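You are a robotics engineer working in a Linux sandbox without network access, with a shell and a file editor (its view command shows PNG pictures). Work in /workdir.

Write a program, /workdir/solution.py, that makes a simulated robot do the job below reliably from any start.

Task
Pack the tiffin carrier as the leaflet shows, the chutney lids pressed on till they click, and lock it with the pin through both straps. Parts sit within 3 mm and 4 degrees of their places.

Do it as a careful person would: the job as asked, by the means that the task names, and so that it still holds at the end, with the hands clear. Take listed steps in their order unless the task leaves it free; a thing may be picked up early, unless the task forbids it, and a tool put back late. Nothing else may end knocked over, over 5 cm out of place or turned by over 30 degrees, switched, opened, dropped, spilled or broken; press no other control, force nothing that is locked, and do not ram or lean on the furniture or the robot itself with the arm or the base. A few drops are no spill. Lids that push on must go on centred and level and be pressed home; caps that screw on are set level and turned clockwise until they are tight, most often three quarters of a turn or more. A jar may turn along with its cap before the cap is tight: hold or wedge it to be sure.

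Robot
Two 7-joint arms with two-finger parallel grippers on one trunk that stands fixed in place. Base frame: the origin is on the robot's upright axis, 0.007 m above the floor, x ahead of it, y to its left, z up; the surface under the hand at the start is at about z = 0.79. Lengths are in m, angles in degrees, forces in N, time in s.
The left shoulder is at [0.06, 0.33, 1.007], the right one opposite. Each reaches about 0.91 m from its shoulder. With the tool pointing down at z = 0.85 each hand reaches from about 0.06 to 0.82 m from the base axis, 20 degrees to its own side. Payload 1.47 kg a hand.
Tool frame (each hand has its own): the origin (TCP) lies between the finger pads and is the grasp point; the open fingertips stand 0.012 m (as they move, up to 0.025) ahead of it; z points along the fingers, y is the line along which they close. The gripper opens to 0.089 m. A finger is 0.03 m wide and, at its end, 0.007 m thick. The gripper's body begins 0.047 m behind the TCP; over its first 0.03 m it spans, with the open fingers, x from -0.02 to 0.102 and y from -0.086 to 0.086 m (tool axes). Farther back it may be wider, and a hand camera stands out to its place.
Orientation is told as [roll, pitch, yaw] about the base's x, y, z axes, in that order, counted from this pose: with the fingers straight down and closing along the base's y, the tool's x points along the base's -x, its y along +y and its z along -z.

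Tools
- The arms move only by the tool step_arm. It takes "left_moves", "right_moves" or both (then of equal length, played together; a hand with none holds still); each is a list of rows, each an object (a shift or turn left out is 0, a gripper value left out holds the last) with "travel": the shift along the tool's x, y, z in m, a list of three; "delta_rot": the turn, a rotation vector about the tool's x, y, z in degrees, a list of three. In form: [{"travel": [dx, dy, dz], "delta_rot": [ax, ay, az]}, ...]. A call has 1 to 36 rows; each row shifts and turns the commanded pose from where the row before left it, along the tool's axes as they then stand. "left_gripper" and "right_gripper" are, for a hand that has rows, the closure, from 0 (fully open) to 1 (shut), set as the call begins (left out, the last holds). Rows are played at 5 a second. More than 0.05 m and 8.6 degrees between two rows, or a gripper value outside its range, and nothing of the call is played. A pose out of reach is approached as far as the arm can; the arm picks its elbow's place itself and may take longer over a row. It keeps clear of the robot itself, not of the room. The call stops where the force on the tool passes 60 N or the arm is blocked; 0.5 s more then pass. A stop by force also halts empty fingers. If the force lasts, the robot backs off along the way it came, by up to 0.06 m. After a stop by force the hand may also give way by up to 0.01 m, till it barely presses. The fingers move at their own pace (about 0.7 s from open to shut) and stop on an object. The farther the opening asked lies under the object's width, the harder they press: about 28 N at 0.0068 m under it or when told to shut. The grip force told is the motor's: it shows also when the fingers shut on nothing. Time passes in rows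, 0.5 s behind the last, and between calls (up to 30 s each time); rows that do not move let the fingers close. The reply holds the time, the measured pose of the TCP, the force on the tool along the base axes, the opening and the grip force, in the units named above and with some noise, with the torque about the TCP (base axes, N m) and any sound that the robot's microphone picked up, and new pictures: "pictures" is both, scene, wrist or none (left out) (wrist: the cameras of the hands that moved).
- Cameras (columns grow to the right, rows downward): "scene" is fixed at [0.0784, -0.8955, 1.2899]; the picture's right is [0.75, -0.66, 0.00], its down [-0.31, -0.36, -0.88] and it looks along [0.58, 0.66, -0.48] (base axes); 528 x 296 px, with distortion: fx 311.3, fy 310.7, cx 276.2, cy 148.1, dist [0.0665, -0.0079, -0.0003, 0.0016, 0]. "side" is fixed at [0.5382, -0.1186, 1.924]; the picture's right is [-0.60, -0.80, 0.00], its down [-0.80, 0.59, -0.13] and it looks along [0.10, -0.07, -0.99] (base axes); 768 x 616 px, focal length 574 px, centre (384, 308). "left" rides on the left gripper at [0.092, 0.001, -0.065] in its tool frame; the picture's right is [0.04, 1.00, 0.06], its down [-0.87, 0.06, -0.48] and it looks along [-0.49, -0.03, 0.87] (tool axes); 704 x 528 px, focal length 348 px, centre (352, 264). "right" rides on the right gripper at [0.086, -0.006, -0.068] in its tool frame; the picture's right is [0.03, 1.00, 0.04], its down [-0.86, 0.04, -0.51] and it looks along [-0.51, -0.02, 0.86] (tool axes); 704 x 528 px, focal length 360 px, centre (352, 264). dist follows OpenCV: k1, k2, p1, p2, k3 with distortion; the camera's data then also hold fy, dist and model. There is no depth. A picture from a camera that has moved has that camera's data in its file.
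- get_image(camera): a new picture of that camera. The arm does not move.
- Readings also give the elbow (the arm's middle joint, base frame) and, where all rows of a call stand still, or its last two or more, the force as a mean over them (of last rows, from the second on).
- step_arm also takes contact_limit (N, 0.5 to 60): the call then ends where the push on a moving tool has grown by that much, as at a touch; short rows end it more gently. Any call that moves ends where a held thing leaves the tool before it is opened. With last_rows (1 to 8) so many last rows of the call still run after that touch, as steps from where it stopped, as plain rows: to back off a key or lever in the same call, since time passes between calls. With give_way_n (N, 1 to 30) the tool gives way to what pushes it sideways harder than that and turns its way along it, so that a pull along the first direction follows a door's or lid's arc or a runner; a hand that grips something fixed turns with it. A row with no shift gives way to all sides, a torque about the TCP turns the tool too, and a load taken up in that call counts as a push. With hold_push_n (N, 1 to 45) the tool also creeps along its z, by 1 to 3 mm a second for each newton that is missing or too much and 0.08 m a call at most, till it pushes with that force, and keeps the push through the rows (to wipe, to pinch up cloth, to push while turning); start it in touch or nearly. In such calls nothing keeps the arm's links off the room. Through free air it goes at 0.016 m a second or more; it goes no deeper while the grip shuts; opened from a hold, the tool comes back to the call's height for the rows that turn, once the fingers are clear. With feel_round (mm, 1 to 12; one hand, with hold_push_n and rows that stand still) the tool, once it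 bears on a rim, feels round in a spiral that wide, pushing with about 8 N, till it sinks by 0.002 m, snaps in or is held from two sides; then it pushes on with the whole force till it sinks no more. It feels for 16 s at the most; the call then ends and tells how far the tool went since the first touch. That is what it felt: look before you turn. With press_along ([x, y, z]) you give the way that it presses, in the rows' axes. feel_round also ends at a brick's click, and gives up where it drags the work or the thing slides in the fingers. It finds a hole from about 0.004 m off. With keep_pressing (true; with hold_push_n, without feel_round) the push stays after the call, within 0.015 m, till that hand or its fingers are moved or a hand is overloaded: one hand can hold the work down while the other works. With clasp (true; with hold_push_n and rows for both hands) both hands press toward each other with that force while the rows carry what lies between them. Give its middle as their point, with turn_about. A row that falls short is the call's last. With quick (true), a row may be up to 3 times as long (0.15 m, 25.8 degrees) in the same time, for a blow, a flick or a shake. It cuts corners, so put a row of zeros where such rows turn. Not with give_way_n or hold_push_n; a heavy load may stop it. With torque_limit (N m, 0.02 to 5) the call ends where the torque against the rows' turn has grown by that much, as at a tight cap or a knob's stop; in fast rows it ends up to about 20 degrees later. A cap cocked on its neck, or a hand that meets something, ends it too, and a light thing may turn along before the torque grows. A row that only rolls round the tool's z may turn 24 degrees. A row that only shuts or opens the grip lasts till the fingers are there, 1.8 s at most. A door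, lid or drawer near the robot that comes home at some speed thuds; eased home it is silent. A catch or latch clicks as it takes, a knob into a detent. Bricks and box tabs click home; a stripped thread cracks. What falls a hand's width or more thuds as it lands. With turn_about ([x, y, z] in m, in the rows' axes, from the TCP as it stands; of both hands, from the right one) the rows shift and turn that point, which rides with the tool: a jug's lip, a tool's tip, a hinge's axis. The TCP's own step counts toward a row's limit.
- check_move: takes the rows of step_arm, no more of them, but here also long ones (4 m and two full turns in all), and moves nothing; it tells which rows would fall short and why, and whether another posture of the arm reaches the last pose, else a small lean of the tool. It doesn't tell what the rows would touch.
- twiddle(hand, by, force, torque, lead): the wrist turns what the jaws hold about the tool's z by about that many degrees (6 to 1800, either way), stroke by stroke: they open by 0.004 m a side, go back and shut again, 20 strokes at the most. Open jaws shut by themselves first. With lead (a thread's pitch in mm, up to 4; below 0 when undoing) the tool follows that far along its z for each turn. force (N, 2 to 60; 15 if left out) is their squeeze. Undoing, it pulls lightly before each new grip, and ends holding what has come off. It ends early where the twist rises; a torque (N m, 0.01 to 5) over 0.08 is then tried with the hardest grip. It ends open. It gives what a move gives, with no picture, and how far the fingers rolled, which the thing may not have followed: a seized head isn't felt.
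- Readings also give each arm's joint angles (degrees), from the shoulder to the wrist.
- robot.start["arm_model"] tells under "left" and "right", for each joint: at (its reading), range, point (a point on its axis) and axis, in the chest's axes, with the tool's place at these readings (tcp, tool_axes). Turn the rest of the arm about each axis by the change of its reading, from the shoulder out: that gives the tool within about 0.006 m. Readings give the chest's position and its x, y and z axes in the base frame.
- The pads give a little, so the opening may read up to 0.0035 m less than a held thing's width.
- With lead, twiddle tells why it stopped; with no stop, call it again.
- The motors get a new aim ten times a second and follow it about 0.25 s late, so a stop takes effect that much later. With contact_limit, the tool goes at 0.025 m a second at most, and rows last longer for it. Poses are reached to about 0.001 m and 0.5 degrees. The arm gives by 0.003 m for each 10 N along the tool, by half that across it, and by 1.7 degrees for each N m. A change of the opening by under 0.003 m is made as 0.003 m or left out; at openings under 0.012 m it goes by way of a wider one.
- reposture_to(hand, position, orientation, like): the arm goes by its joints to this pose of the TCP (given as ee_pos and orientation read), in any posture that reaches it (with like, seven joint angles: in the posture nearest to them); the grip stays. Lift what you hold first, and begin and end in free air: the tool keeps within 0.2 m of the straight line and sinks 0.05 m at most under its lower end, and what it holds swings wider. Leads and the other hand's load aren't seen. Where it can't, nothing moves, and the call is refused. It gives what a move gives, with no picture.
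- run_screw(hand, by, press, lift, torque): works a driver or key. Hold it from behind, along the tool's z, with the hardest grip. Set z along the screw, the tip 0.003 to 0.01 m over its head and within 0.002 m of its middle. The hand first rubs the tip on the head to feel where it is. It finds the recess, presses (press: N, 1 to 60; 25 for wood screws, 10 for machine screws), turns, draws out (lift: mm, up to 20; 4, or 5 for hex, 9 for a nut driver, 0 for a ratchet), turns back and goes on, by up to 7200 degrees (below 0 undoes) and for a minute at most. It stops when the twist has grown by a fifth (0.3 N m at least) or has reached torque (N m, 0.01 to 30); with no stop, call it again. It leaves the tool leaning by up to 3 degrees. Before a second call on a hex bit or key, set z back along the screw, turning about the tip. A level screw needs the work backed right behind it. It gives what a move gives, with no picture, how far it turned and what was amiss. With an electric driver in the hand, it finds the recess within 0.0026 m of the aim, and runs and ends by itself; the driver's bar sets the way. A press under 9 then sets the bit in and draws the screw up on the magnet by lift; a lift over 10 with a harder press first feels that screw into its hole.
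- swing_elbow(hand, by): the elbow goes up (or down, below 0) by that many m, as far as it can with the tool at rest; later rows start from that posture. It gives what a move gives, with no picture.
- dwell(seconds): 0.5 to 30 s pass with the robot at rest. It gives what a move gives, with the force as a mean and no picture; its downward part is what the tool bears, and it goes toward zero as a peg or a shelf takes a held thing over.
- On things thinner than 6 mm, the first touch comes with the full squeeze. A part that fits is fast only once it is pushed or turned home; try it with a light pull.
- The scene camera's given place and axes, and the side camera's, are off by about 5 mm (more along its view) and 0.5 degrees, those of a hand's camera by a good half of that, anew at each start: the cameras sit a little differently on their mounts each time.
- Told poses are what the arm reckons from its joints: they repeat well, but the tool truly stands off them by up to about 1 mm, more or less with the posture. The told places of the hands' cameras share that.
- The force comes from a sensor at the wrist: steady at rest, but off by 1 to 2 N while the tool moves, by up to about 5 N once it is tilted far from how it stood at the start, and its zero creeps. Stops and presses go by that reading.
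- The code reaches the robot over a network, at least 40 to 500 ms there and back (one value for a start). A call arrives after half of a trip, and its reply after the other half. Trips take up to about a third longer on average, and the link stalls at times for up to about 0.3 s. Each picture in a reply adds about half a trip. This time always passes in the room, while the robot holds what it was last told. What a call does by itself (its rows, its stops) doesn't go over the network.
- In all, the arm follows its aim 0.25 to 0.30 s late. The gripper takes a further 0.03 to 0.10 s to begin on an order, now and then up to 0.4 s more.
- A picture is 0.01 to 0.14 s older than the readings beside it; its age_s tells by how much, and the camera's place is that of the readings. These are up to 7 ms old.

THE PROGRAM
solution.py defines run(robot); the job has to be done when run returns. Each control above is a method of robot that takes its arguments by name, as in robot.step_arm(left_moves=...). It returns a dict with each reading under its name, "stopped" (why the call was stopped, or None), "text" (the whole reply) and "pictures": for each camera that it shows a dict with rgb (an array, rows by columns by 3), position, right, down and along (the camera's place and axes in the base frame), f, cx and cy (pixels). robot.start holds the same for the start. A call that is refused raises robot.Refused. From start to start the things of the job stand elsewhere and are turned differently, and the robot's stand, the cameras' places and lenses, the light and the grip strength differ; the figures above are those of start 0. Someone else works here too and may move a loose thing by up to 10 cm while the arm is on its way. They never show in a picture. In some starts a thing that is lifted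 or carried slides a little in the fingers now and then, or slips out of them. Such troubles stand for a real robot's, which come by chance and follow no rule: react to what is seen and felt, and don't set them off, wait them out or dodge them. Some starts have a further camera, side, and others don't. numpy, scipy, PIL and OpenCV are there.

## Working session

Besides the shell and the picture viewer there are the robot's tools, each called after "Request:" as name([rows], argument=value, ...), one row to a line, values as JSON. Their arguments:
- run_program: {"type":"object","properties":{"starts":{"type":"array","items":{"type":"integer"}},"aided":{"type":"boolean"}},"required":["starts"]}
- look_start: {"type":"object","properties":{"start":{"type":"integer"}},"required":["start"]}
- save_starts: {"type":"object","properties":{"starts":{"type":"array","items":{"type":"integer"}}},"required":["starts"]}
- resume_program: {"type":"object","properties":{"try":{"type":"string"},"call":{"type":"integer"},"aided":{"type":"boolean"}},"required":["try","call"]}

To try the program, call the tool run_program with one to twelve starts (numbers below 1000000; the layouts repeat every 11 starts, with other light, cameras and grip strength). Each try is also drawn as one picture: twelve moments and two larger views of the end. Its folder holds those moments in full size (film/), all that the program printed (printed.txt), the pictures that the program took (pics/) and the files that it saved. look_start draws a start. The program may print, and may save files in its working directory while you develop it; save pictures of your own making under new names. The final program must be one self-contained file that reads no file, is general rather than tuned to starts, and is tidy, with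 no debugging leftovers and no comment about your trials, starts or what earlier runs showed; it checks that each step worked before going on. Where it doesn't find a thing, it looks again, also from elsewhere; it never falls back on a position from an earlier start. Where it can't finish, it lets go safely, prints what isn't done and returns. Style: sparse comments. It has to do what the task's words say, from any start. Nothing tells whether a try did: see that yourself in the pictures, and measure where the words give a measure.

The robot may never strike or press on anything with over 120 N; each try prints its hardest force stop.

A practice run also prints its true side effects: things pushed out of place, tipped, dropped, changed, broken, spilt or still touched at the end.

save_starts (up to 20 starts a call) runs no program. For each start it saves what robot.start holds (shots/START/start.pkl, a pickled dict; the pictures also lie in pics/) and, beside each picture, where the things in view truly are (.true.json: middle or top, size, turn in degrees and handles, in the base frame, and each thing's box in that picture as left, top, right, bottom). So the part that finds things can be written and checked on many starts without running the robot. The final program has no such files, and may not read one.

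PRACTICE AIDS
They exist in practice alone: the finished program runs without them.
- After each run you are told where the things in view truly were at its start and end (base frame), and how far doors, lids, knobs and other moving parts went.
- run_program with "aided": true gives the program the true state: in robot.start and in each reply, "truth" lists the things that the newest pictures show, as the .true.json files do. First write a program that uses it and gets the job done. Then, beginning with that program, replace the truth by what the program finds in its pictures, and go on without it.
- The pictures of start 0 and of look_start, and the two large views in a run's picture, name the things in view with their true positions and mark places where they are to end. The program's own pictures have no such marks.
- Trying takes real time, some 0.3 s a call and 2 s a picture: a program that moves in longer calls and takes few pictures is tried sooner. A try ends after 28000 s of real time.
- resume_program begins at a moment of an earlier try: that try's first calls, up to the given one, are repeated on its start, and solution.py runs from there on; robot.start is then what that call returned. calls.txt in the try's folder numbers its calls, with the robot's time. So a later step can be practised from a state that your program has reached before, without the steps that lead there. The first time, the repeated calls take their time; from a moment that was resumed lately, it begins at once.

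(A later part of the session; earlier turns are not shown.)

```bash
cd /workdir && wc -l src/*.py dev/*.py dev/*.sh && cat src/a_geom.py src/b_view.py
```

```text
    95 src/a_geom.py
   180 src/b_view.py
   249 src/c_things.py
   162 src/d_arm.py
   136 src/e_scene.py
   188 src/f_plan.py
   219 src/g_hands.py
   328 src/h_job.py
   136 dev/base0.py
    85 dev/base1.py
    55 dev/common.py
    27 dev/dbg.py
    81 dev/dbg2.py
    28 dev/e1.py
    48 dev/e2.py
    54 dev/e3.py
    28 dev/e4.py
    12 dev/e5.py
    13 dev/e6.py
     8 dev/edit.py
    24 dev/f.py
     5 dev/m.py
     9 dev/mont.py
   294 dev/old_g_job.py
    13 dev/t_cal.py
    16 dev/t_dish.py
    18 dev/t_fr.py
    10 dev/t_hand.py
    29 dev/t_plan.py
    20 dev/t_prof.py
    10 dev/t_rings.py
    22 dev/t_scene.py
    29 dev/t_strap.py
    13 dev/t_view.py
    16 dev/util.py
    11 dev/vis0.py
     2 dev/build.sh
     3 dev/l.sh
     1 dev/pp.sh
  2677 total
"""Packs and locks a tiffin carrier with two arms, guided by the hand cameras and by touch."""
import collections
import copy
import functools
import itertools
import math

import cv2
import numpy as np
from scipy import ndimage
from scipy.spatial.transform import Rotation

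MM = 0.001
X, Y, UP = np.eye(3)
FLAT = np.array([1.0, 1.0, 0.0])
DOWN = np.diag([-1.0, 1.0, -1.0])
OPEN = 0.0889
# The gripper's body, the camera and the wrist as boxes in the tool frame.
HAND_BOXES = list(np.array([((-25, -50, -77), (25, 50, -47)), ((62, -32, -110), (118, 32, -48)), ((-38, -52, -150), (38, 52, -77)),
                            ((-55, -20, -125), (75, 20, -82)), ((-45, -45, -290), (45, 45, -150))]) * MM)


def norm(v):
    return np.linalg.norm(v, axis=-1)


def unit(v):
    return v / np.maximum(norm(v), 1e-12)[..., None]


def turn(vector):
    return Rotation.from_rotvec(np.array(vector, float), degrees=True).as_matrix()


def turn_of(R):
    return Rotation.from_matrix(R).as_rotvec(degrees=True)


def heading(angle):
    a = np.radians(angle)
    return np.stack([np.cos(a), np.sin(a), 0 * a], -1)


def bearing(v):
    return math.degrees(math.atan2(v[1], v[0]))


def wrap(angle, period=360):
    return (angle + period / 2) % period - period / 2


def swing(a, b):
    """The shortest rotation vector that takes direction a to direction b."""
    axis = np.cross(a, b)
    return unit(axis) * math.degrees(math.atan2(norm(axis), a @ b))


def hand_axes(facing, lean=0.0, side=0.0):
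    """Tool axes with the camera toward `facing`; a lean swings the fingertips that way."""
    return turn(UP * (facing + 180)) @ DOWN @ turn(X * side) @ turn(Y * lean)


def tip_length(width):
    """How far the fingertips stand ahead of the TCP."""
    return math.sqrt(0.055 ** 2 - (width / 2 - 0.009) ** 2) - 0.030


def finger_boxes(width):
    """The fingers as (low corner, high corner) boxes in the tool frame."""
    steps = [(15, 7, 0, 38), (8, 13, 7, 44), (13, 13, 38, 70), (9, 44, 69, 95)]
    steps += [(9, up - 27, up, up + 5) for up in range(44, 69, 5)]
    boxes = []
    for half, thick, near, far in steps:
        for side in (-1, 1):
            ys = sorted((side * width / 2, side * (width / 2 + thick * MM)))
            tip = tip_length(width)
            boxes.append(np.array([[-half * MM, ys[0], tip - far * MM], [half * MM, ys[1], tip - near * MM]]))
    return boxes


def corners(box):
    return np.array(list(itertools.product(*np.transpose(box))))


@functools.lru_cache(maxsize=None)
def hand_points(width_mm, spacing):
    """Points on the hand in the tool frame, and the least gap that each must keep."""
    points, gaps = [], []
    for k, box in enumerate(finger_boxes(width_mm * MM) + HAND_BOXES):
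        step = spacing * (1 if k < 19 else 2)
        grid = np.meshgrid(*(np.linspace(a, b, 2 + int((b - a) / step)) for a, b in box.T))
        cloud = np.stack(grid, -1).reshape(-1, 3)
        points.append(cloud[((cloud == box[0])[:, :2].any(1)) | (cloud == box[1]).any(1)])
        gaps.append(np.full(len(points[-1]), 0.5 * MM if k < 4 else 2.5 * MM))
    return np.concatenate(points), np.concatenate(gaps)


def warmth(rgb):
    return np.log((rgb[..., 0] + 8) / (rgb[..., 2] + 8))


def redness(rgb):
    return np.clip(np.log((rgb[..., 0] + 8) / (rgb[..., 1] + 8)) * 2.5 - 0.6, 0, 1)


def greenness(rgb):
    over_blue = np.log((rgb[..., 1] + 8) / (rgb[..., 2] + 8))
    over_red = np.log((rgb[..., 1] + 8) / (rgb[..., 0] + 8))
    return np.clip(np.minimum(over_blue * 3 - 0.7, over_red * 8 + 1), 0, 1)


def sample(image, uv):
    flat = uv.reshape(-1, uv.shape[-2], 2).astype(np.float32)
    out = cv2.remap(image, flat[..., 0], flat[..., 1], cv2.INTER_LINEAR)
    return out.reshape(uv.shape[:-1] + image.shape[2:])


class Lens:
    """What is learnt about one hand camera: its mounting error and how the table looks in it."""

    def __init__(self):
        self.error = np.zeros(6)
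        self.table, self.light = -0.4, 105.0

    def learn_table(self, views):
        pixels = np.concatenate([v.rgb[::6, ::6].reshape(-1, 3) for v in views])
        bluish = (pixels[:, 2] > pixels[:, 0] + 6) & (pixels[:, 2] > 55) & (pixels[:, 0] < 150)
        if bluish.any():
            self.table, self.light = float(np.median(warmth(pixels[bluish]))), float(np.median(pixels[bluish, 2]))

    def solid(self, rgb):
        """1 where a colour is not the table's, its shadow's or its mirror image's."""
        return np.clip((warmth(rgb) - self.table - 0.14) / 0.22, 0, 1)

    def dark(self, rgb):
        return np.clip((0.68 - np.maximum(rgb[..., 1], rgb[..., 2]) / self.light) / 0.25, 0, 1)


class View:
    def __init__(self, picture, lens, p, R, width):
        rgb = picture['rgb']
        self.f = picture['f']
        self.centre = np.array([picture['cx'], picture['cy']]) - 0.5
        if 'dist' in picture:
            K = np.array([[self.f, 0, self.centre[0]], [0, self.f, self.centre[1]], [0, 0, 1]])
            told = K + np.diag([0, picture['fy'] - self.f, 0])
            rgb = cv2.undistort(rgb, told, np.array(picture['dist'], float), None, K)
        self.rgb = cv2.GaussianBlur(rgb.astype(np.float32), (0, 0), 0.7)
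        self.told_eye = np.array(picture['position'], float)
        self.told_axes = np.array([picture['right'], picture['down'], picture['along']], float).T
        self.lens, self.p, self.R, self.width = lens, p, R, width
        self.refresh()

    def refresh(self):
        self.eye = self.told_eye + self.told_axes @ self.lens.error[:3]
        self.axes = self.told_axes @ turn(np.degrees(self.lens.error[3:]))
        self.clear = np.zeros(self.rgb.shape[:2], np.float32)
        self.clear[2:-2, 2:-2] = 1
        for box in finger_boxes(self.width):
            self.paint(self.clear, corners(box) @ self.R.T + self.p, 0, 6 if self.lens.error.any() else 22)

    def project(self, points):
        local = (points - self.eye) @ self.axes
        return self.centre + self.f * local[..., :2] / np.maximum(local[..., 2:], 0.01)

    def ray(self, uv):
        uv = (np.asarray(uv, float) - self.centre) / self.f
        return np.concatenate([uv, np.ones_like(uv[..., :1])], -1) @ self.axes.T

    def lift(self, point, z):
        """Where the sight line through a point passes the height z."""
        return self.eye + (point - self.eye) * (z - self.eye[2]) / (point[..., 2:] - self.eye[2])

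    def paint(self, image, points, value, grow=0):
        hull = cv2.convexHull(np.clip(self.project(points), -9000, 9000).round().astype(np.int32))
        cv2.fillConvexPoly(image, hull, value)
        if grow:
            cv2.polylines(image, [hull], True, value, 2 * grow)

    def hide(self, thing):
        self.paint(self.clear, thing.outline_points(), 0, 4)

    def cue(self, name):
        """The colour mix that falls across such an edge, and the test for its inner side."""
        return {
            'solid': ((1, 0, -math.exp(self.lens.table - 0.1)), self.lens.solid),
            'red': ((1, -1.1, 0), redness),
            'green': ((0, 1, -1.1), greenness),
            'dark': ((-0.33, -0.33, -0.33), self.lens.dark),
            'on leaf': ((0, -0.25, 1), lambda rgb: (1 - greenness(rgb)) * (1 - self.lens.dark(rgb))),
        }[name]

    def differ(self, inner, outer, cue):
        a, b = sample(self.rgb, inner), sample(self.rgb, outer)
        if cue in ('any', 'bright'):
            return np.clip((norm(a - b) - 4) / 25, 0, 1)
        inside = self.cue(cue)[1]
        return inside(a) - inside(b)

    def edges(self, uv, normal, reach, cue):
        """Along each normal, the offset of the best edge within reach and how good it is."""
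        t = np.arange(-math.ceil(reach) - 4, math.ceil(reach) + 4.1, 0.5)
        rgb = sample(self.rgb, uv[:, None] + t[:, None] * normal[:, None])
        fall = -ndimage.gaussian_filter1d(rgb, 1.6, axis=1, order=1) * 2
        if cue in ('any', 'bright'):
            strength, quality, clear = norm(fall) / 1.7 if cue == 'any' else fall.mean(-1), 1.0, 6
        else:
            mix, inside = self.cue(cue)
            strength, level, clear = fall @ np.array(mix), inside(rgb), 1.5
            quality = np.clip(np.maximum(np.roll(level, 3, 1), np.roll(level, 6, 1)) - np.roll(level, -7, 1), 0, 1)
        before, after = np.roll(strength, 1, 1), np.roll(strength, -1, 1)
        peak = (strength > before) & (strength >= after) & (strength > 0.6) & (abs(t) <= reach)
        score = peak * quality * strength / (abs(strength) + clear)
        at = np.arange(len(uv)), np.argmax(score * np.exp(-0.6 * (t / reach) ** 2), 1)
        bend = np.minimum(before[at] - 2 * strength[at] + after[at], -1e-6)
        return t[at[1]] + np.clip(0.25 * (before[at] - after[at]) / bend, -0.5, 0.5), score[at]


class Grid:
    """A map of the space in front of the robot; rows run along x."""

    def __init__(self, cell, low=(0.2, -0.95), high=(1.2, 0.95)):
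        self.cell, self.low = cell, np.array(low)
        self.xy = np.stack(np.meshgrid(*(np.arange(a, b, cell) for a, b in zip(low, high)), indexing='ij'), -1)

    def points(self, z):
        return np.concatenate([self.xy, np.full(self.xy.shape[:2] + (1,), z)], -1)

    def read(self, image, points):
        index = np.clip(np.round((points[..., :2] - self.low) / self.cell), 0, np.array(image.shape) - 1).astype(int)
        return image[index[..., 0], index[..., 1]]


def disc_peaks(views, cue, radii, z, grid, least):
    """Level discs at height z in the views taken together, as (centre, radius, score), best first."""
    maps = np.zeros((3,) + grid.xy.shape[:2], np.float32)
    for view in views:
        uv = view.project(grid.points(z))
        level = cv2.GaussianBlur(sample(view.cue(cue)[1](view.rgb), uv), (0, 0), 0.9)
        seen = cv2.erode((sample(view.clear, uv) > 0.99).astype(np.float32), np.ones((3, 3)))
        maps += np.array([*np.gradient(level), np.ones_like(seen)]) * seen
    scores = []
    for r in np.array(radii) / grid.cell:
        dx, dy = np.mgrid[-int(r + 3):int(r + 4), -int(r + 3):int(r + 4)]
        ring = np.clip(1.3 - abs(np.hypot(dx, dy) - r), 0, 1)
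        gx, gy, seen = (cv2.filter2D(m, -1, ring * k / ring.sum()) for m, k in zip(maps, (dx / r, dy / r, 1)))
        scores.append(-(gx + gy) / np.maximum(seen, 0.7) / 0.29)
    best, which = np.max(scores, 0), np.argmax(scores, 0)
    peaks = np.argwhere((best > least) & (best == cv2.dilate(best, np.ones((15, 15)))))
    return sorted(((np.r_[grid.xy[i, j], z], radii[which[i, j]], best[i, j]) for i, j in peaks), key=lambda d: -d[2])


def rings_in(views, radii, z):
    """Level rings that several views agree on, as (centre, radius, support), best first."""
    found = [disc_peaks([v], 'solid', radii, z, Grid(2.5 * MM), 0.5) for v in views]
    guesses = []
    for a, b in itertools.combinations(range(len(views)), 2):
        for (ca, _, _), (cb, _, _) in itertools.product(found[a], found[b]):
            drift = views[a].lift(ca, z + 1) - views[b].lift(cb, z + 1) - (ca - cb)
            rise = -(ca - cb) @ drift / max(drift @ drift, 1e-9)
            if norm(drift) < 0.2 or abs(rise) > 0.25 or norm(ca - cb + rise * drift) > 0.02:
                continue
            centre = (views[a].lift(ca, z + rise) + views[b].lift(cb, z + rise)) / 2
            same = [((k, i), r * (1 - rise / (v.eye[2] - z)), score) for k, v in enumerate(views)
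                    for i, (c, r, score) in enumerate(found[k]) if norm(v.lift(c, z + rise) - centre) < 0.012]
            radius = np.median([r for _, r, _ in same])
            same = [m for m in same if abs(m[1] - radius) < 1.5 * MM + 0.03 * radius]
            if len(same) > 1:
                guesses.append((sum(m[2] for m in same), centre, radius, {m[0] for m in same}))
    rings, used = [], set()
    for support, centre, radius, members in sorted(guesses, key=lambda g: -g[0]):
        if not members & used and all(norm(centre - c) > 0.02 for c, _, _ in rings):
            used |= members
            rings.append((centre, radius, support))
    return rings
```

```bash
cd /workdir && cat src/c_things.py src/d_arm.py
```

```text
# Outlines of the round parts: (radius, height) in mm at scale 1.
PROFILE = {
    'ring': [(59, 0)],
    'tin': [(59.45, 44.3)],
    'lid': [(59.45, 5)],
    'frame': [(59.15, 7.2)],
    'pot': [(20.9, 23.9)],
    'cap': [(24.4, 0.7), (24.6, 8), (24.35, 10.1)],
    'dish': [(81.7, 17.8)],
    'idli': [(20.5, 4.2), (22, 9.3), (21.85, 12.1), (20.5, 13.8)],
}
STRAP_IN, STRAP_OUT, STRAP_HALF, STRAP_TOP = 61, 64, 11.5, 110.5
HOLE_HEIGHT, HOLE_HALF = 98, 5
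HANDLE_HEIGHT = 39.5
PIN_HEAD, PIN_TIP = 13, 158
LEAF = 3.7
# The room that they take: rings (inner radius, outer radius, top) and boxes (from x, to x, half width, top).
RINGS = {
    'tin': [(56, 59, 44.5), (51, 59, 7.5)],
    'lid': [(-59, 59, 6), (-35, 35, 10)],
    'frame': [(-59, 59, 7.2)],
    'pot': [(-21.5, 21.5, 24)],
    'cap': [(-25, 25, 10.7)],
    'dish': [(66.5, 82, 7), (69.5, 82, 11), (72.5, 82, 19.3)],
    'idli': [(-22, 22, 15), (-17, 17, 19.7)],
}
BOXES = {
    'lid': [(-35, 35, 7, 46)],
    'frame': [(STRAP_IN, STRAP_OUT, STRAP_HALF, STRAP_TOP), (-STRAP_OUT, -STRAP_IN, STRAP_HALF, STRAP_TOP)],
    'pin': [(-PIN_TIP, 0, 3.5, 3.5), (-PIN_HEAD, PIN_HEAD, 7, 7)],
}


def lathe_outline(profile, eye):
    """The silhouette of a turned shape as points, tangents and outward directions."""
    r, z = np.transpose(profile)
    out = heading(np.arange(0, 360, np.clip(norm(eye - UP * z[0]) / r[0], 1.5, 5)))
    spread = (r - (out @ eye)[:, None]) / np.maximum(eye[2] - z, 1)
    k = spread.argmax(1)
    return out * r[k, None] + UP * z[k, None], np.cross(UP, out), out


def line_outline(a, b, out, count):
    points = a + (b - a) * ((np.arange(count) + 0.5) / count)[:, None]
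    return points, np.tile(b - a, (count, 1)), np.tile(out, (count, 1))


def rod_outlines(a, b, radius, eye, count):
    out = unit(np.cross(b - a, eye - a))
    return [line_outline(a + k * radius * out, b + k * radius * out, k * out, count) for k in (-1, 1)]


def box_outlines(box, eye, spacing):
    """The edges of an upright box that are seen against the background, its foot left out."""
    lines = []
    for axis, i, j in itertools.product(range(3), (0, 1), (0, 1)):
        u, v = (axis + 1) % 3, (axis + 2) % 3
        ends, out = np.array(box, float), np.zeros(3)
        ends[:, u], ends[:, v], out[u], out[v] = box[i][u], box[j][v], 2 * i - 1, 2 * j - 1
        facing = (eye - ends[0]) * out > 0
        if facing[u] != facing[v] and out[2] >= 0:
            lines.append(line_outline(*ends, out, 1 + int(norm(ends[1] - ends[0]) / spacing)))
    return lines


def strap_outlines(side, low, eye):
    faces = sorted((side * STRAP_IN, side * STRAP_OUT))
    lines = box_outlines([[faces[0], -STRAP_HALF, low], [faces[1], STRAP_HALF, STRAP_TOP]], eye, 3)
    hole = np.array([min(faces, key=lambda x: abs(x - eye[0])), 0, HOLE_HEIGHT])
    if abs(unit(eye - hole)[0]) > 0.3:
        for out in (Y, UP, -Y, -UP):
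            along = np.cross(X, out)
            lines.append(line_outline(hole + HOLE_HALF * (out - along), hole + HOLE_HALF * (out + along), out, 4))
    return lines


def hull_of(kind):
    """Points all round a part, in its own axes."""
    points = [heading(np.arange(0, 360, 15)) * r + UP * z for _, r, top in RINGS.get(kind, []) for z in (0, top)]
    for a, b, half, top in BOXES.get(kind, []):
        low = -top if kind == 'pin' else 0
        points.append(list(itertools.product(np.linspace(a, b, 2 + (b - a) // 15), (-half, half), (low, top / 2, top))))
    return np.concatenate(points + [np.zeros((1, 3))])


def outside(a, b):
    return np.hypot(np.maximum(a, 0), np.maximum(b, 0)) + np.minimum(np.maximum(a, b), 0)


def joined(lines):
    return [np.concatenate(part) for part in zip(*lines)]


class Thing:
    """A part with its pose: p is the middle of its foot."""

    def __init__(self, kind, p, scale, yaw=0.0, cue='solid'):
        self.kind, self.p, self.scale, self.cue = kind, np.array(p, float), scale, cue
        self.R = turn(UP * yaw)
        self.filled, self.packed = 0.0, False
        self.hull = hull_of(kind) * scale * MM

    @property
    def yaw(self):
        return bearing(self.R[:, 0])

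    def world(self, points):
        return self.p + np.asarray(points, float) @ self.R.T * self.scale * MM

    def local(self, points):
        return (points - self.p) @ self.R / (self.scale * MM)

    def outline_points(self):
        return self.hull @ self.R.T + self.p

    def distance(self, points):
        """From points to the thing, taken as solid all the way down."""
        x, y, z = np.moveaxis(self.local(points), -1, 0)
        r = np.hypot(x, y)
        pieces = [(np.maximum(a - r, r - b), z - top) for a, b, top in RINGS.get(self.kind, [])]
        pieces += [(outside(np.maximum(a - x, x - b), abs(y) - half), z - top) for a, b, half, top in BOXES.get(self.kind, [])]
        return np.min([outside(*piece) for piece in pieces], 0) * self.scale * MM

    def footprint_distance(self, points):
        if self.kind == 'pin':
            return self.distance(points)
        return norm((points - self.p) * FLAT) - norm(self.hull * FLAT).max()

    def outlines(self, view):
        eye = self.local(view.eye)
        if self.kind == 'pin':
            head = rod_outlines(-X * PIN_HEAD, X * PIN_HEAD, 6.5, eye, 14)
            head += [line_outline(k * X * PIN_HEAD + z - 2 * Y, k * X * PIN_HEAD + z + 2 * Y, k * X, 5)
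                     for k in (1,) for z in [UP * 6 * np.sign(PIN_HEAD - k * eye[0])]]
            return [(joined(head), 'dark'), (joined(rod_outlines(-X * 18, X * (12 - PIN_TIP), 3.2, eye, 40)), self.cue)]
        parts = [(lathe_outline(PROFILE[self.kind], eye), self.cue)]
        if self.kind == 'tin' and self.cue == 'any':
            floor = lathe_outline([(52.7, 4)], eye)
            open_to_view = norm((floor[0] + (eye - floor[0]) * 40.3 / (eye[2] - 4)) * FLAT) < 55
            parts += [(lathe_outline([(56.7, 44.3)], eye), 'any'), ([part[open_to_view] for part in floor], 'bright')]
        if self.kind == 'lid':
            ends = [UP * HANDLE_HEIGHT + k * X * 19 for k in (-1, 1)]
            parts.append((joined(rod_outlines(*ends, 6.5, eye, 14)), 'dark'))
        if self.kind == 'frame':
            straps = [line for side in (-1, 1) for line in strap_outlines(side, max(25, self.filled + 2), eye)]
            parts = parts * (not self.filled) + [(joined(straps), 'any')]
        return parts

    def traced(self, view):
        """Each outline as points, their normals in the picture, the px per m across them, and its cue."""
        for (points, tangent, out), cue in self.outlines(view):
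            points = self.world(points)
            across = unit(np.cross(tangent @ self.R.T, points - view.eye))
            across *= np.sign(np.sum(across * (out @ self.R.T), 1))[:, None]
            normal = across @ view.axes[:, :2]
            gain = view.f / np.maximum((points - view.eye) @ view.axes[:, 2], 0.01) / np.maximum(norm(normal), 0.01)
            yield points, unit(normal), across * gain[:, None], cue

    def contrast(self, views, shifts=np.zeros((1, 3)), which=slice(None)):
        """How well the outlines match the views with the thing shifted by each of these."""
        total, count = 0.0, 0.0
        for view in views:
            for points, normal, gain, cue in list(self.traced(view))[which]:
                uv, gap = view.project(points + shifts[:, None]), normal * np.maximum(1.8, 1.3 * MM * norm(gain))[:, None]
                seen = sample(view.clear, uv) > 0.99
                total, count = total + np.sum(seen * view.differ(uv - gap, uv + gap, cue), 1), count + seen.sum(1)
        return total / np.maximum(count, 35)

    def seek(self, views, span, reluctance=3):
        """Jumps to the best match within `span` mm, sideways."""
        shifts = Grid(1.5 * MM, [-span * MM] * 2, [span * MM] * 2).points(0).reshape(-1, 3)
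        shifts = shifts[norm(shifts) <= span * MM]
        self.p = self.p + shifts[np.argmax(self.contrast(views, shifts) - reluctance * norm(shifts))]

    def spin(self, views, yaws):
        """Takes the turn at which its handle, straps or shaft match best; returns the match."""
        scores = []
        for yaw in yaws:
            self.R = turn(UP * yaw)
            scores.append(self.contrast(views, which=slice(-1, None))[0])
        self.R = turn(UP * yaws[np.argmax(scores)])
        return max(scores)

    def measure(self, view, reach):
        """Outline points in view, px per m across the outline, px to the edge found, its quality."""
        rows = [np.zeros((0, 8))]
        for points, normal, gain, cue in self.traced(view):
            uv = view.project(points)
            seen = sample(view.clear, uv) > 0.99
            if seen.any():
                span = max(2.0, reach * np.median(norm(gain[seen])))
                rows.append(np.c_[(points[seen], gain[seen]) + view.edges(uv[seen], normal[seen], span, cue)])
        rows = np.concatenate(rows)
        return rows[:, :3], rows[:, 3:6], rows[:, 6], rows[:, 7]

    def fit(self, views, reach, shift=(20, 20, 0), twist=(0, 0, 0), about=None):
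        """Fits the pose to the views and returns the share of the outline found.

        It may change by about `shift` mm and `twist` degrees, along the axes and round the point of `about`.
        """
        sigma, total = np.r_[np.multiply(shift, MM), np.radians(twist)] / 2, np.zeros(6)
        pivot, axes = about or (self.p, np.eye(3))
        for span in np.r_[np.geomspace(reach, 1.2, 5), 1.2]:
            points, gain, offset, quality = map(np.concatenate, zip(*(self.measure(v, span * MM) for v in views)))
            if len(points) < 15:
                return 0.0
            step = robust_solve(np.c_[gain @ axes, np.cross(points - pivot, gain) @ axes], offset, quality, sigma, -total,
                                0.7 + span * MM * np.median(norm(gain)) / 3)
            spin, total = turn(np.degrees(axes @ step[3:])), total + step
            self.p, self.R = pivot + axes @ step[:3] + spin @ (self.p - pivot), spin @ self.R
            pivot = pivot + axes @ step[:3]
        return float(np.mean((quality > 0.25) & (abs(offset) < 1 + 0.4 * MM * norm(gain))))


def robust_solve(J, offset, quality, sigma, pull, tolerance):
    """Least squares with outliers damped; the prior draws the answer to `pull` within `sigma`."""
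    x = np.zeros(len(sigma))
    A = J * sigma
    for width in np.geomspace(max(tolerance, 1.5 * np.median(abs(offset))), tolerance, 6):
        w = quality / (1 + ((offset - A @ x) / width) ** 2) ** 2
        x = np.linalg.solve(A.T @ (A * w[:, None]) + np.eye(len(x)), A.T @ (w * offset) + pull / np.maximum(sigma, 1e-12))
    return x * sigma


def calibrate(views, rings):
    """Adjusts the rings and the cameras' mounting errors till all the views agree."""
    lenses = list({id(v.lens): v.lens for v in views}.values())
    base = 6 * len(lenses)
    sigma = np.r_[np.tile([3 * MM] * 3 + [0.005] * 3, len(lenses)) / 4, np.tile([0.02, 0.02, 0.02, 0.2], len(rings))]
    for reach in (14, 9, 5, 3, 2):
        rows = []
        for view, (k, ring) in itertools.product(views, enumerate(rings)):
            points, gain, offset, quality = ring.measure(view, reach * MM)
            J, i = np.zeros((len(points), len(sigma))), 6 * lenses.index(view.lens)
            J[:, i:i + 6] = -np.c_[gain @ view.axes, np.cross(points - view.eye, gain) @ view.axes]
            J[:, base + 4 * k:base + 4 * k + 4] = np.c_[gain, np.sum(gain * (points - ring.p), 1) / ring.scale]
            rows.append(np.c_[J, offset, quality])
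        rows = np.concatenate(rows)
        pull = np.r_[-np.concatenate([lens.error for lens in lenses]), np.zeros(4 * len(rings))]
        step = robust_solve(rows[:, :-2], rows[:, -2], rows[:, -1], sigma, pull, 0.7 + reach / 4)
        for i, lens in enumerate(lenses):
            lens.error += step[6 * i:6 * i + 6]
        for ring, change in zip(rings, step[base:].reshape(-1, 4)):
            ring.p, ring.scale = ring.p + change[:3], ring.scale + change[3]
        for view in views:
            view.refresh()
    return np.average(np.minimum(abs(rows[:, -2]), 2), weights=rows[:, -1])


class Snag(Exception):
    """A step did not go as planned; it may be tried again after a fresh look."""


def facing_and_tilt(R):
    tilt = swing(-UP, R[:, 2])
    return bearing(turn(-tilt) @ R[:, 0]), tilt


class Arm:
    def __init__(self, robot, readings, name):
        self.robot, self.readings, self.name = robot, readings, name
        self.side = 1 if name == 'left' else -1
        self.shoulder = np.array(readings['chest position']) + [0.06, 0.33 * self.side, 0]
        self.lens = Lens()
        self.load, self.hold, self.gripped, self.origin = None, None, None, None
        self.heard = ''
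        self.view = None
        self.aim = self.p, self.R

    @property
    def p(self):
        return np.array(self.readings[self.name + '_ee_pos'], float)

    @property
    def R(self):
        return Rotation.from_euler('xyz', self.readings[self.name + '_orientation'], degrees=True).as_matrix() @ DOWN

    @property
    def width(self):
        return self.readings[self.name + '_gripper_width']

    @property
    def squeeze(self):
        return self.readings[self.name + '_grasp_force']

    @property
    def force(self):
        return np.array(self.readings.get(self.name + '_mean force') or self.readings[self.name + '_wrist_force'], float)

    @property
    def moment(self):
        return np.array(self.readings[self.name + '_moment'], float)

    @property
    def holding(self):
        return bool(self.load) and self.width > 0.5 * self.gripped[0] and self.squeeze > 0.3 * self.gripped[1]

    def slack(self, p, R):
        """How far a pose lies inside the arm's reach."""
        wrist = p - 0.247 * R[:, 2] - self.shoulder
        along = wrist @ R[:, 2]
        return 0.649 - np.hypot(along, np.sqrt(np.maximum(norm(wrist) ** 2 - along ** 2, 0)) - 0.076)

    def azimuth(self, p, R):
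        return bearing(p - 0.247 * R[:, 2] - self.shoulder)

    def twist(self, p, R):
        """The turn of the last joint from its middle; it cannot pass 180."""
        return wrap(facing_and_tilt(R)[0] - self.azimuth(p, R))

    def within_reach(self, p, R):
        for _ in range(40):
            short = 0.008 - self.slack(p, R)
            if short < 0.5 * MM:
                break
            p = p - short * heading(self.azimuth(p, R))
        return p

    def line(self, start, goal, step=0.04, angle=8.0):
        """Poses along a straight line, turning the way that the last joint allows."""
        (a, b), tilts = ([self.azimuth(*e) + self.twist(*e) for e in (start, goal)],
                         [facing_and_tilt(e[1])[1] for e in (start, goal)])
        sweep = 1.1 * abs(b - a) + norm(tilts[1] - tilts[0])
        count = max(1, math.ceil(norm(goal[0] - start[0]) / step), math.ceil(sweep / angle))
        return [(start[0] + (goal[0] - start[0]) * f, turn(tilts[0] + (tilts[1] - tilts[0]) * f) @ hand_axes(a + (b - a) * f))
                for f in np.arange(1, count + 1) / count]

    def note(self, reply):
        self.readings.pop(self.name + '_mean force', None)
        self.readings.update(reply)
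        self.heard += str(reply.get('heard') or '')
        if self.load:
            self.load.p, self.load.R = self.p + self.R @ self.hold[0], self.R @ self.hold[1]

    def take(self, thing):
        """From now on the thing rides with the tool, as it stands now."""
        if thing is not self.load:
            self.gripped, self.origin = (self.width, self.squeeze), (thing.p, thing.R)
        self.load, self.hold = thing, (self.R.T @ (thing.p - self.p), self.R.T @ thing.R)

    def putting(self, p, R, rise=0.0):
        """The tool pose that puts the load at this pose, or `rise` above it."""
        axes = R @ self.hold[1].T
        return p - axes @ self.hold[0] + UP * rise, axes

    def play(self, poses, width=None, rest=0, pressing=False, **options):
        """Moves through the poses; returns why it stopped early, or None."""
        (p, R), rows, stopped = self.aim, [], None
        for p1, R1 in poses:
            count = max(1, math.ceil(norm(p1 - p) / 0.049), math.ceil(norm(turn_of(R.T @ R1)) / 8.5))
            shift, spin = (p1 - p) / count, turn_of(R.T @ R1) / count
            for _ in range(count):
                rows.append({'travel': (R.T @ shift).tolist(), 'delta_rot': spin.tolist()})
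                p, R = p + shift, R @ turn(spin)
        rows += [{'travel': [0, 0, 0]}] * rest
        if width is not None:
            options[self.name + '_gripper'] = float(np.clip(1 - width / OPEN, 0, 1))
        while rows and not stopped:
            self.note(self.robot.step_arm(**{self.name + '_moves': rows[:36]}, **options))
            rows, stopped = rows[36:], self.readings['stopped']
        # Rows add to the pose last commanded, which the readings only hint at.
        trust = 1 if stopped else 0 if pressing else 0.25 if norm(self.p - p) < 3 * MM else 1
        self.aim = p + trust * (self.p - p), turn(trust * turn_of(self.R @ R.T)) @ R
        if self.load and not self.holding:
            raise Snag('the %s slipped out of the fingers' % self.load.kind)
        if poses and 'left the tool' in (stopped or ''):
            gaps = [norm(p - self.p) + norm(turn_of(R @ self.R.T)) / 300 for p, R in poses]
            return self.play(poses[np.argmin(gaps):], width, rest, pressing, **options)
        return stopped

    def go(self, p, R=None, step=0.04, **options):
        return self.play(self.line(self.aim, (p, self.aim[1] if R is None else R), step), **options)

    def shift(self, by, **options):
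        return self.go(self.aim[0] + by, **options)

    def grip(self, width):
        self.play([], width, rest=1)

    def look(self):
        self.play([], rest=1, pictures='wrist')
        self.view = View(self.readings['pictures'][self.name], self.lens, self.p, self.R, self.width)
        return self.view

    def chain(self, angles):
        """The tool's pose and the joints' points and axes at these joint angles."""
        model, chest = self.robot.start['arm_model'][self.name], self.robot.start['chest position']
        R, shift, points, axes = np.array(self.robot.start['chest axes'], float).T, np.array(chest, float), [], []
        for point, axis, change in zip(np.array(model['point']), unit(np.array(model['axis'])), angles - model['at']):
            points.append(R @ point + shift)
            axes.append(R @ axis)
            R = R @ turn(axis * change)
            shift = points[-1] - R @ point
        return R @ model['tcp'] + shift, R @ np.transpose(model['tool_axes']), np.array(points), np.array(axes)

    def unwind(self, p, R):
        """Goes to a pose with the elbow up and the last joint near its middle."""
        angles = np.array([0, 0, 0, 90, 0, 70, 0.0])
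        angles[0] = self.azimuth(p, R) * np.sign(self.chain(angles)[3][0, 2])
        for _ in range(80):
            p1, R1, points, axes = self.chain(angles)
            J = np.vstack([np.cross(axes, p1 - points).T, 0.3 * axes.T])
            miss = np.r_[p - p1, 0.3 * np.radians(turn_of(R @ R1.T))]
            change = np.degrees(J.T @ np.linalg.solve(J @ J.T + 1e-4 * np.eye(6), miss))
            angles += change / max(1, abs(change).max() / 10)
        orientation = Rotation.from_matrix(R @ DOWN).as_euler('xyz', degrees=True)
        self.note(self.robot.reposture_to(hand=self.name, position=p.tolist(), orientation=orientation.tolist(),
                                          like=angles.tolist()))
        self.aim = self.p, self.R
```

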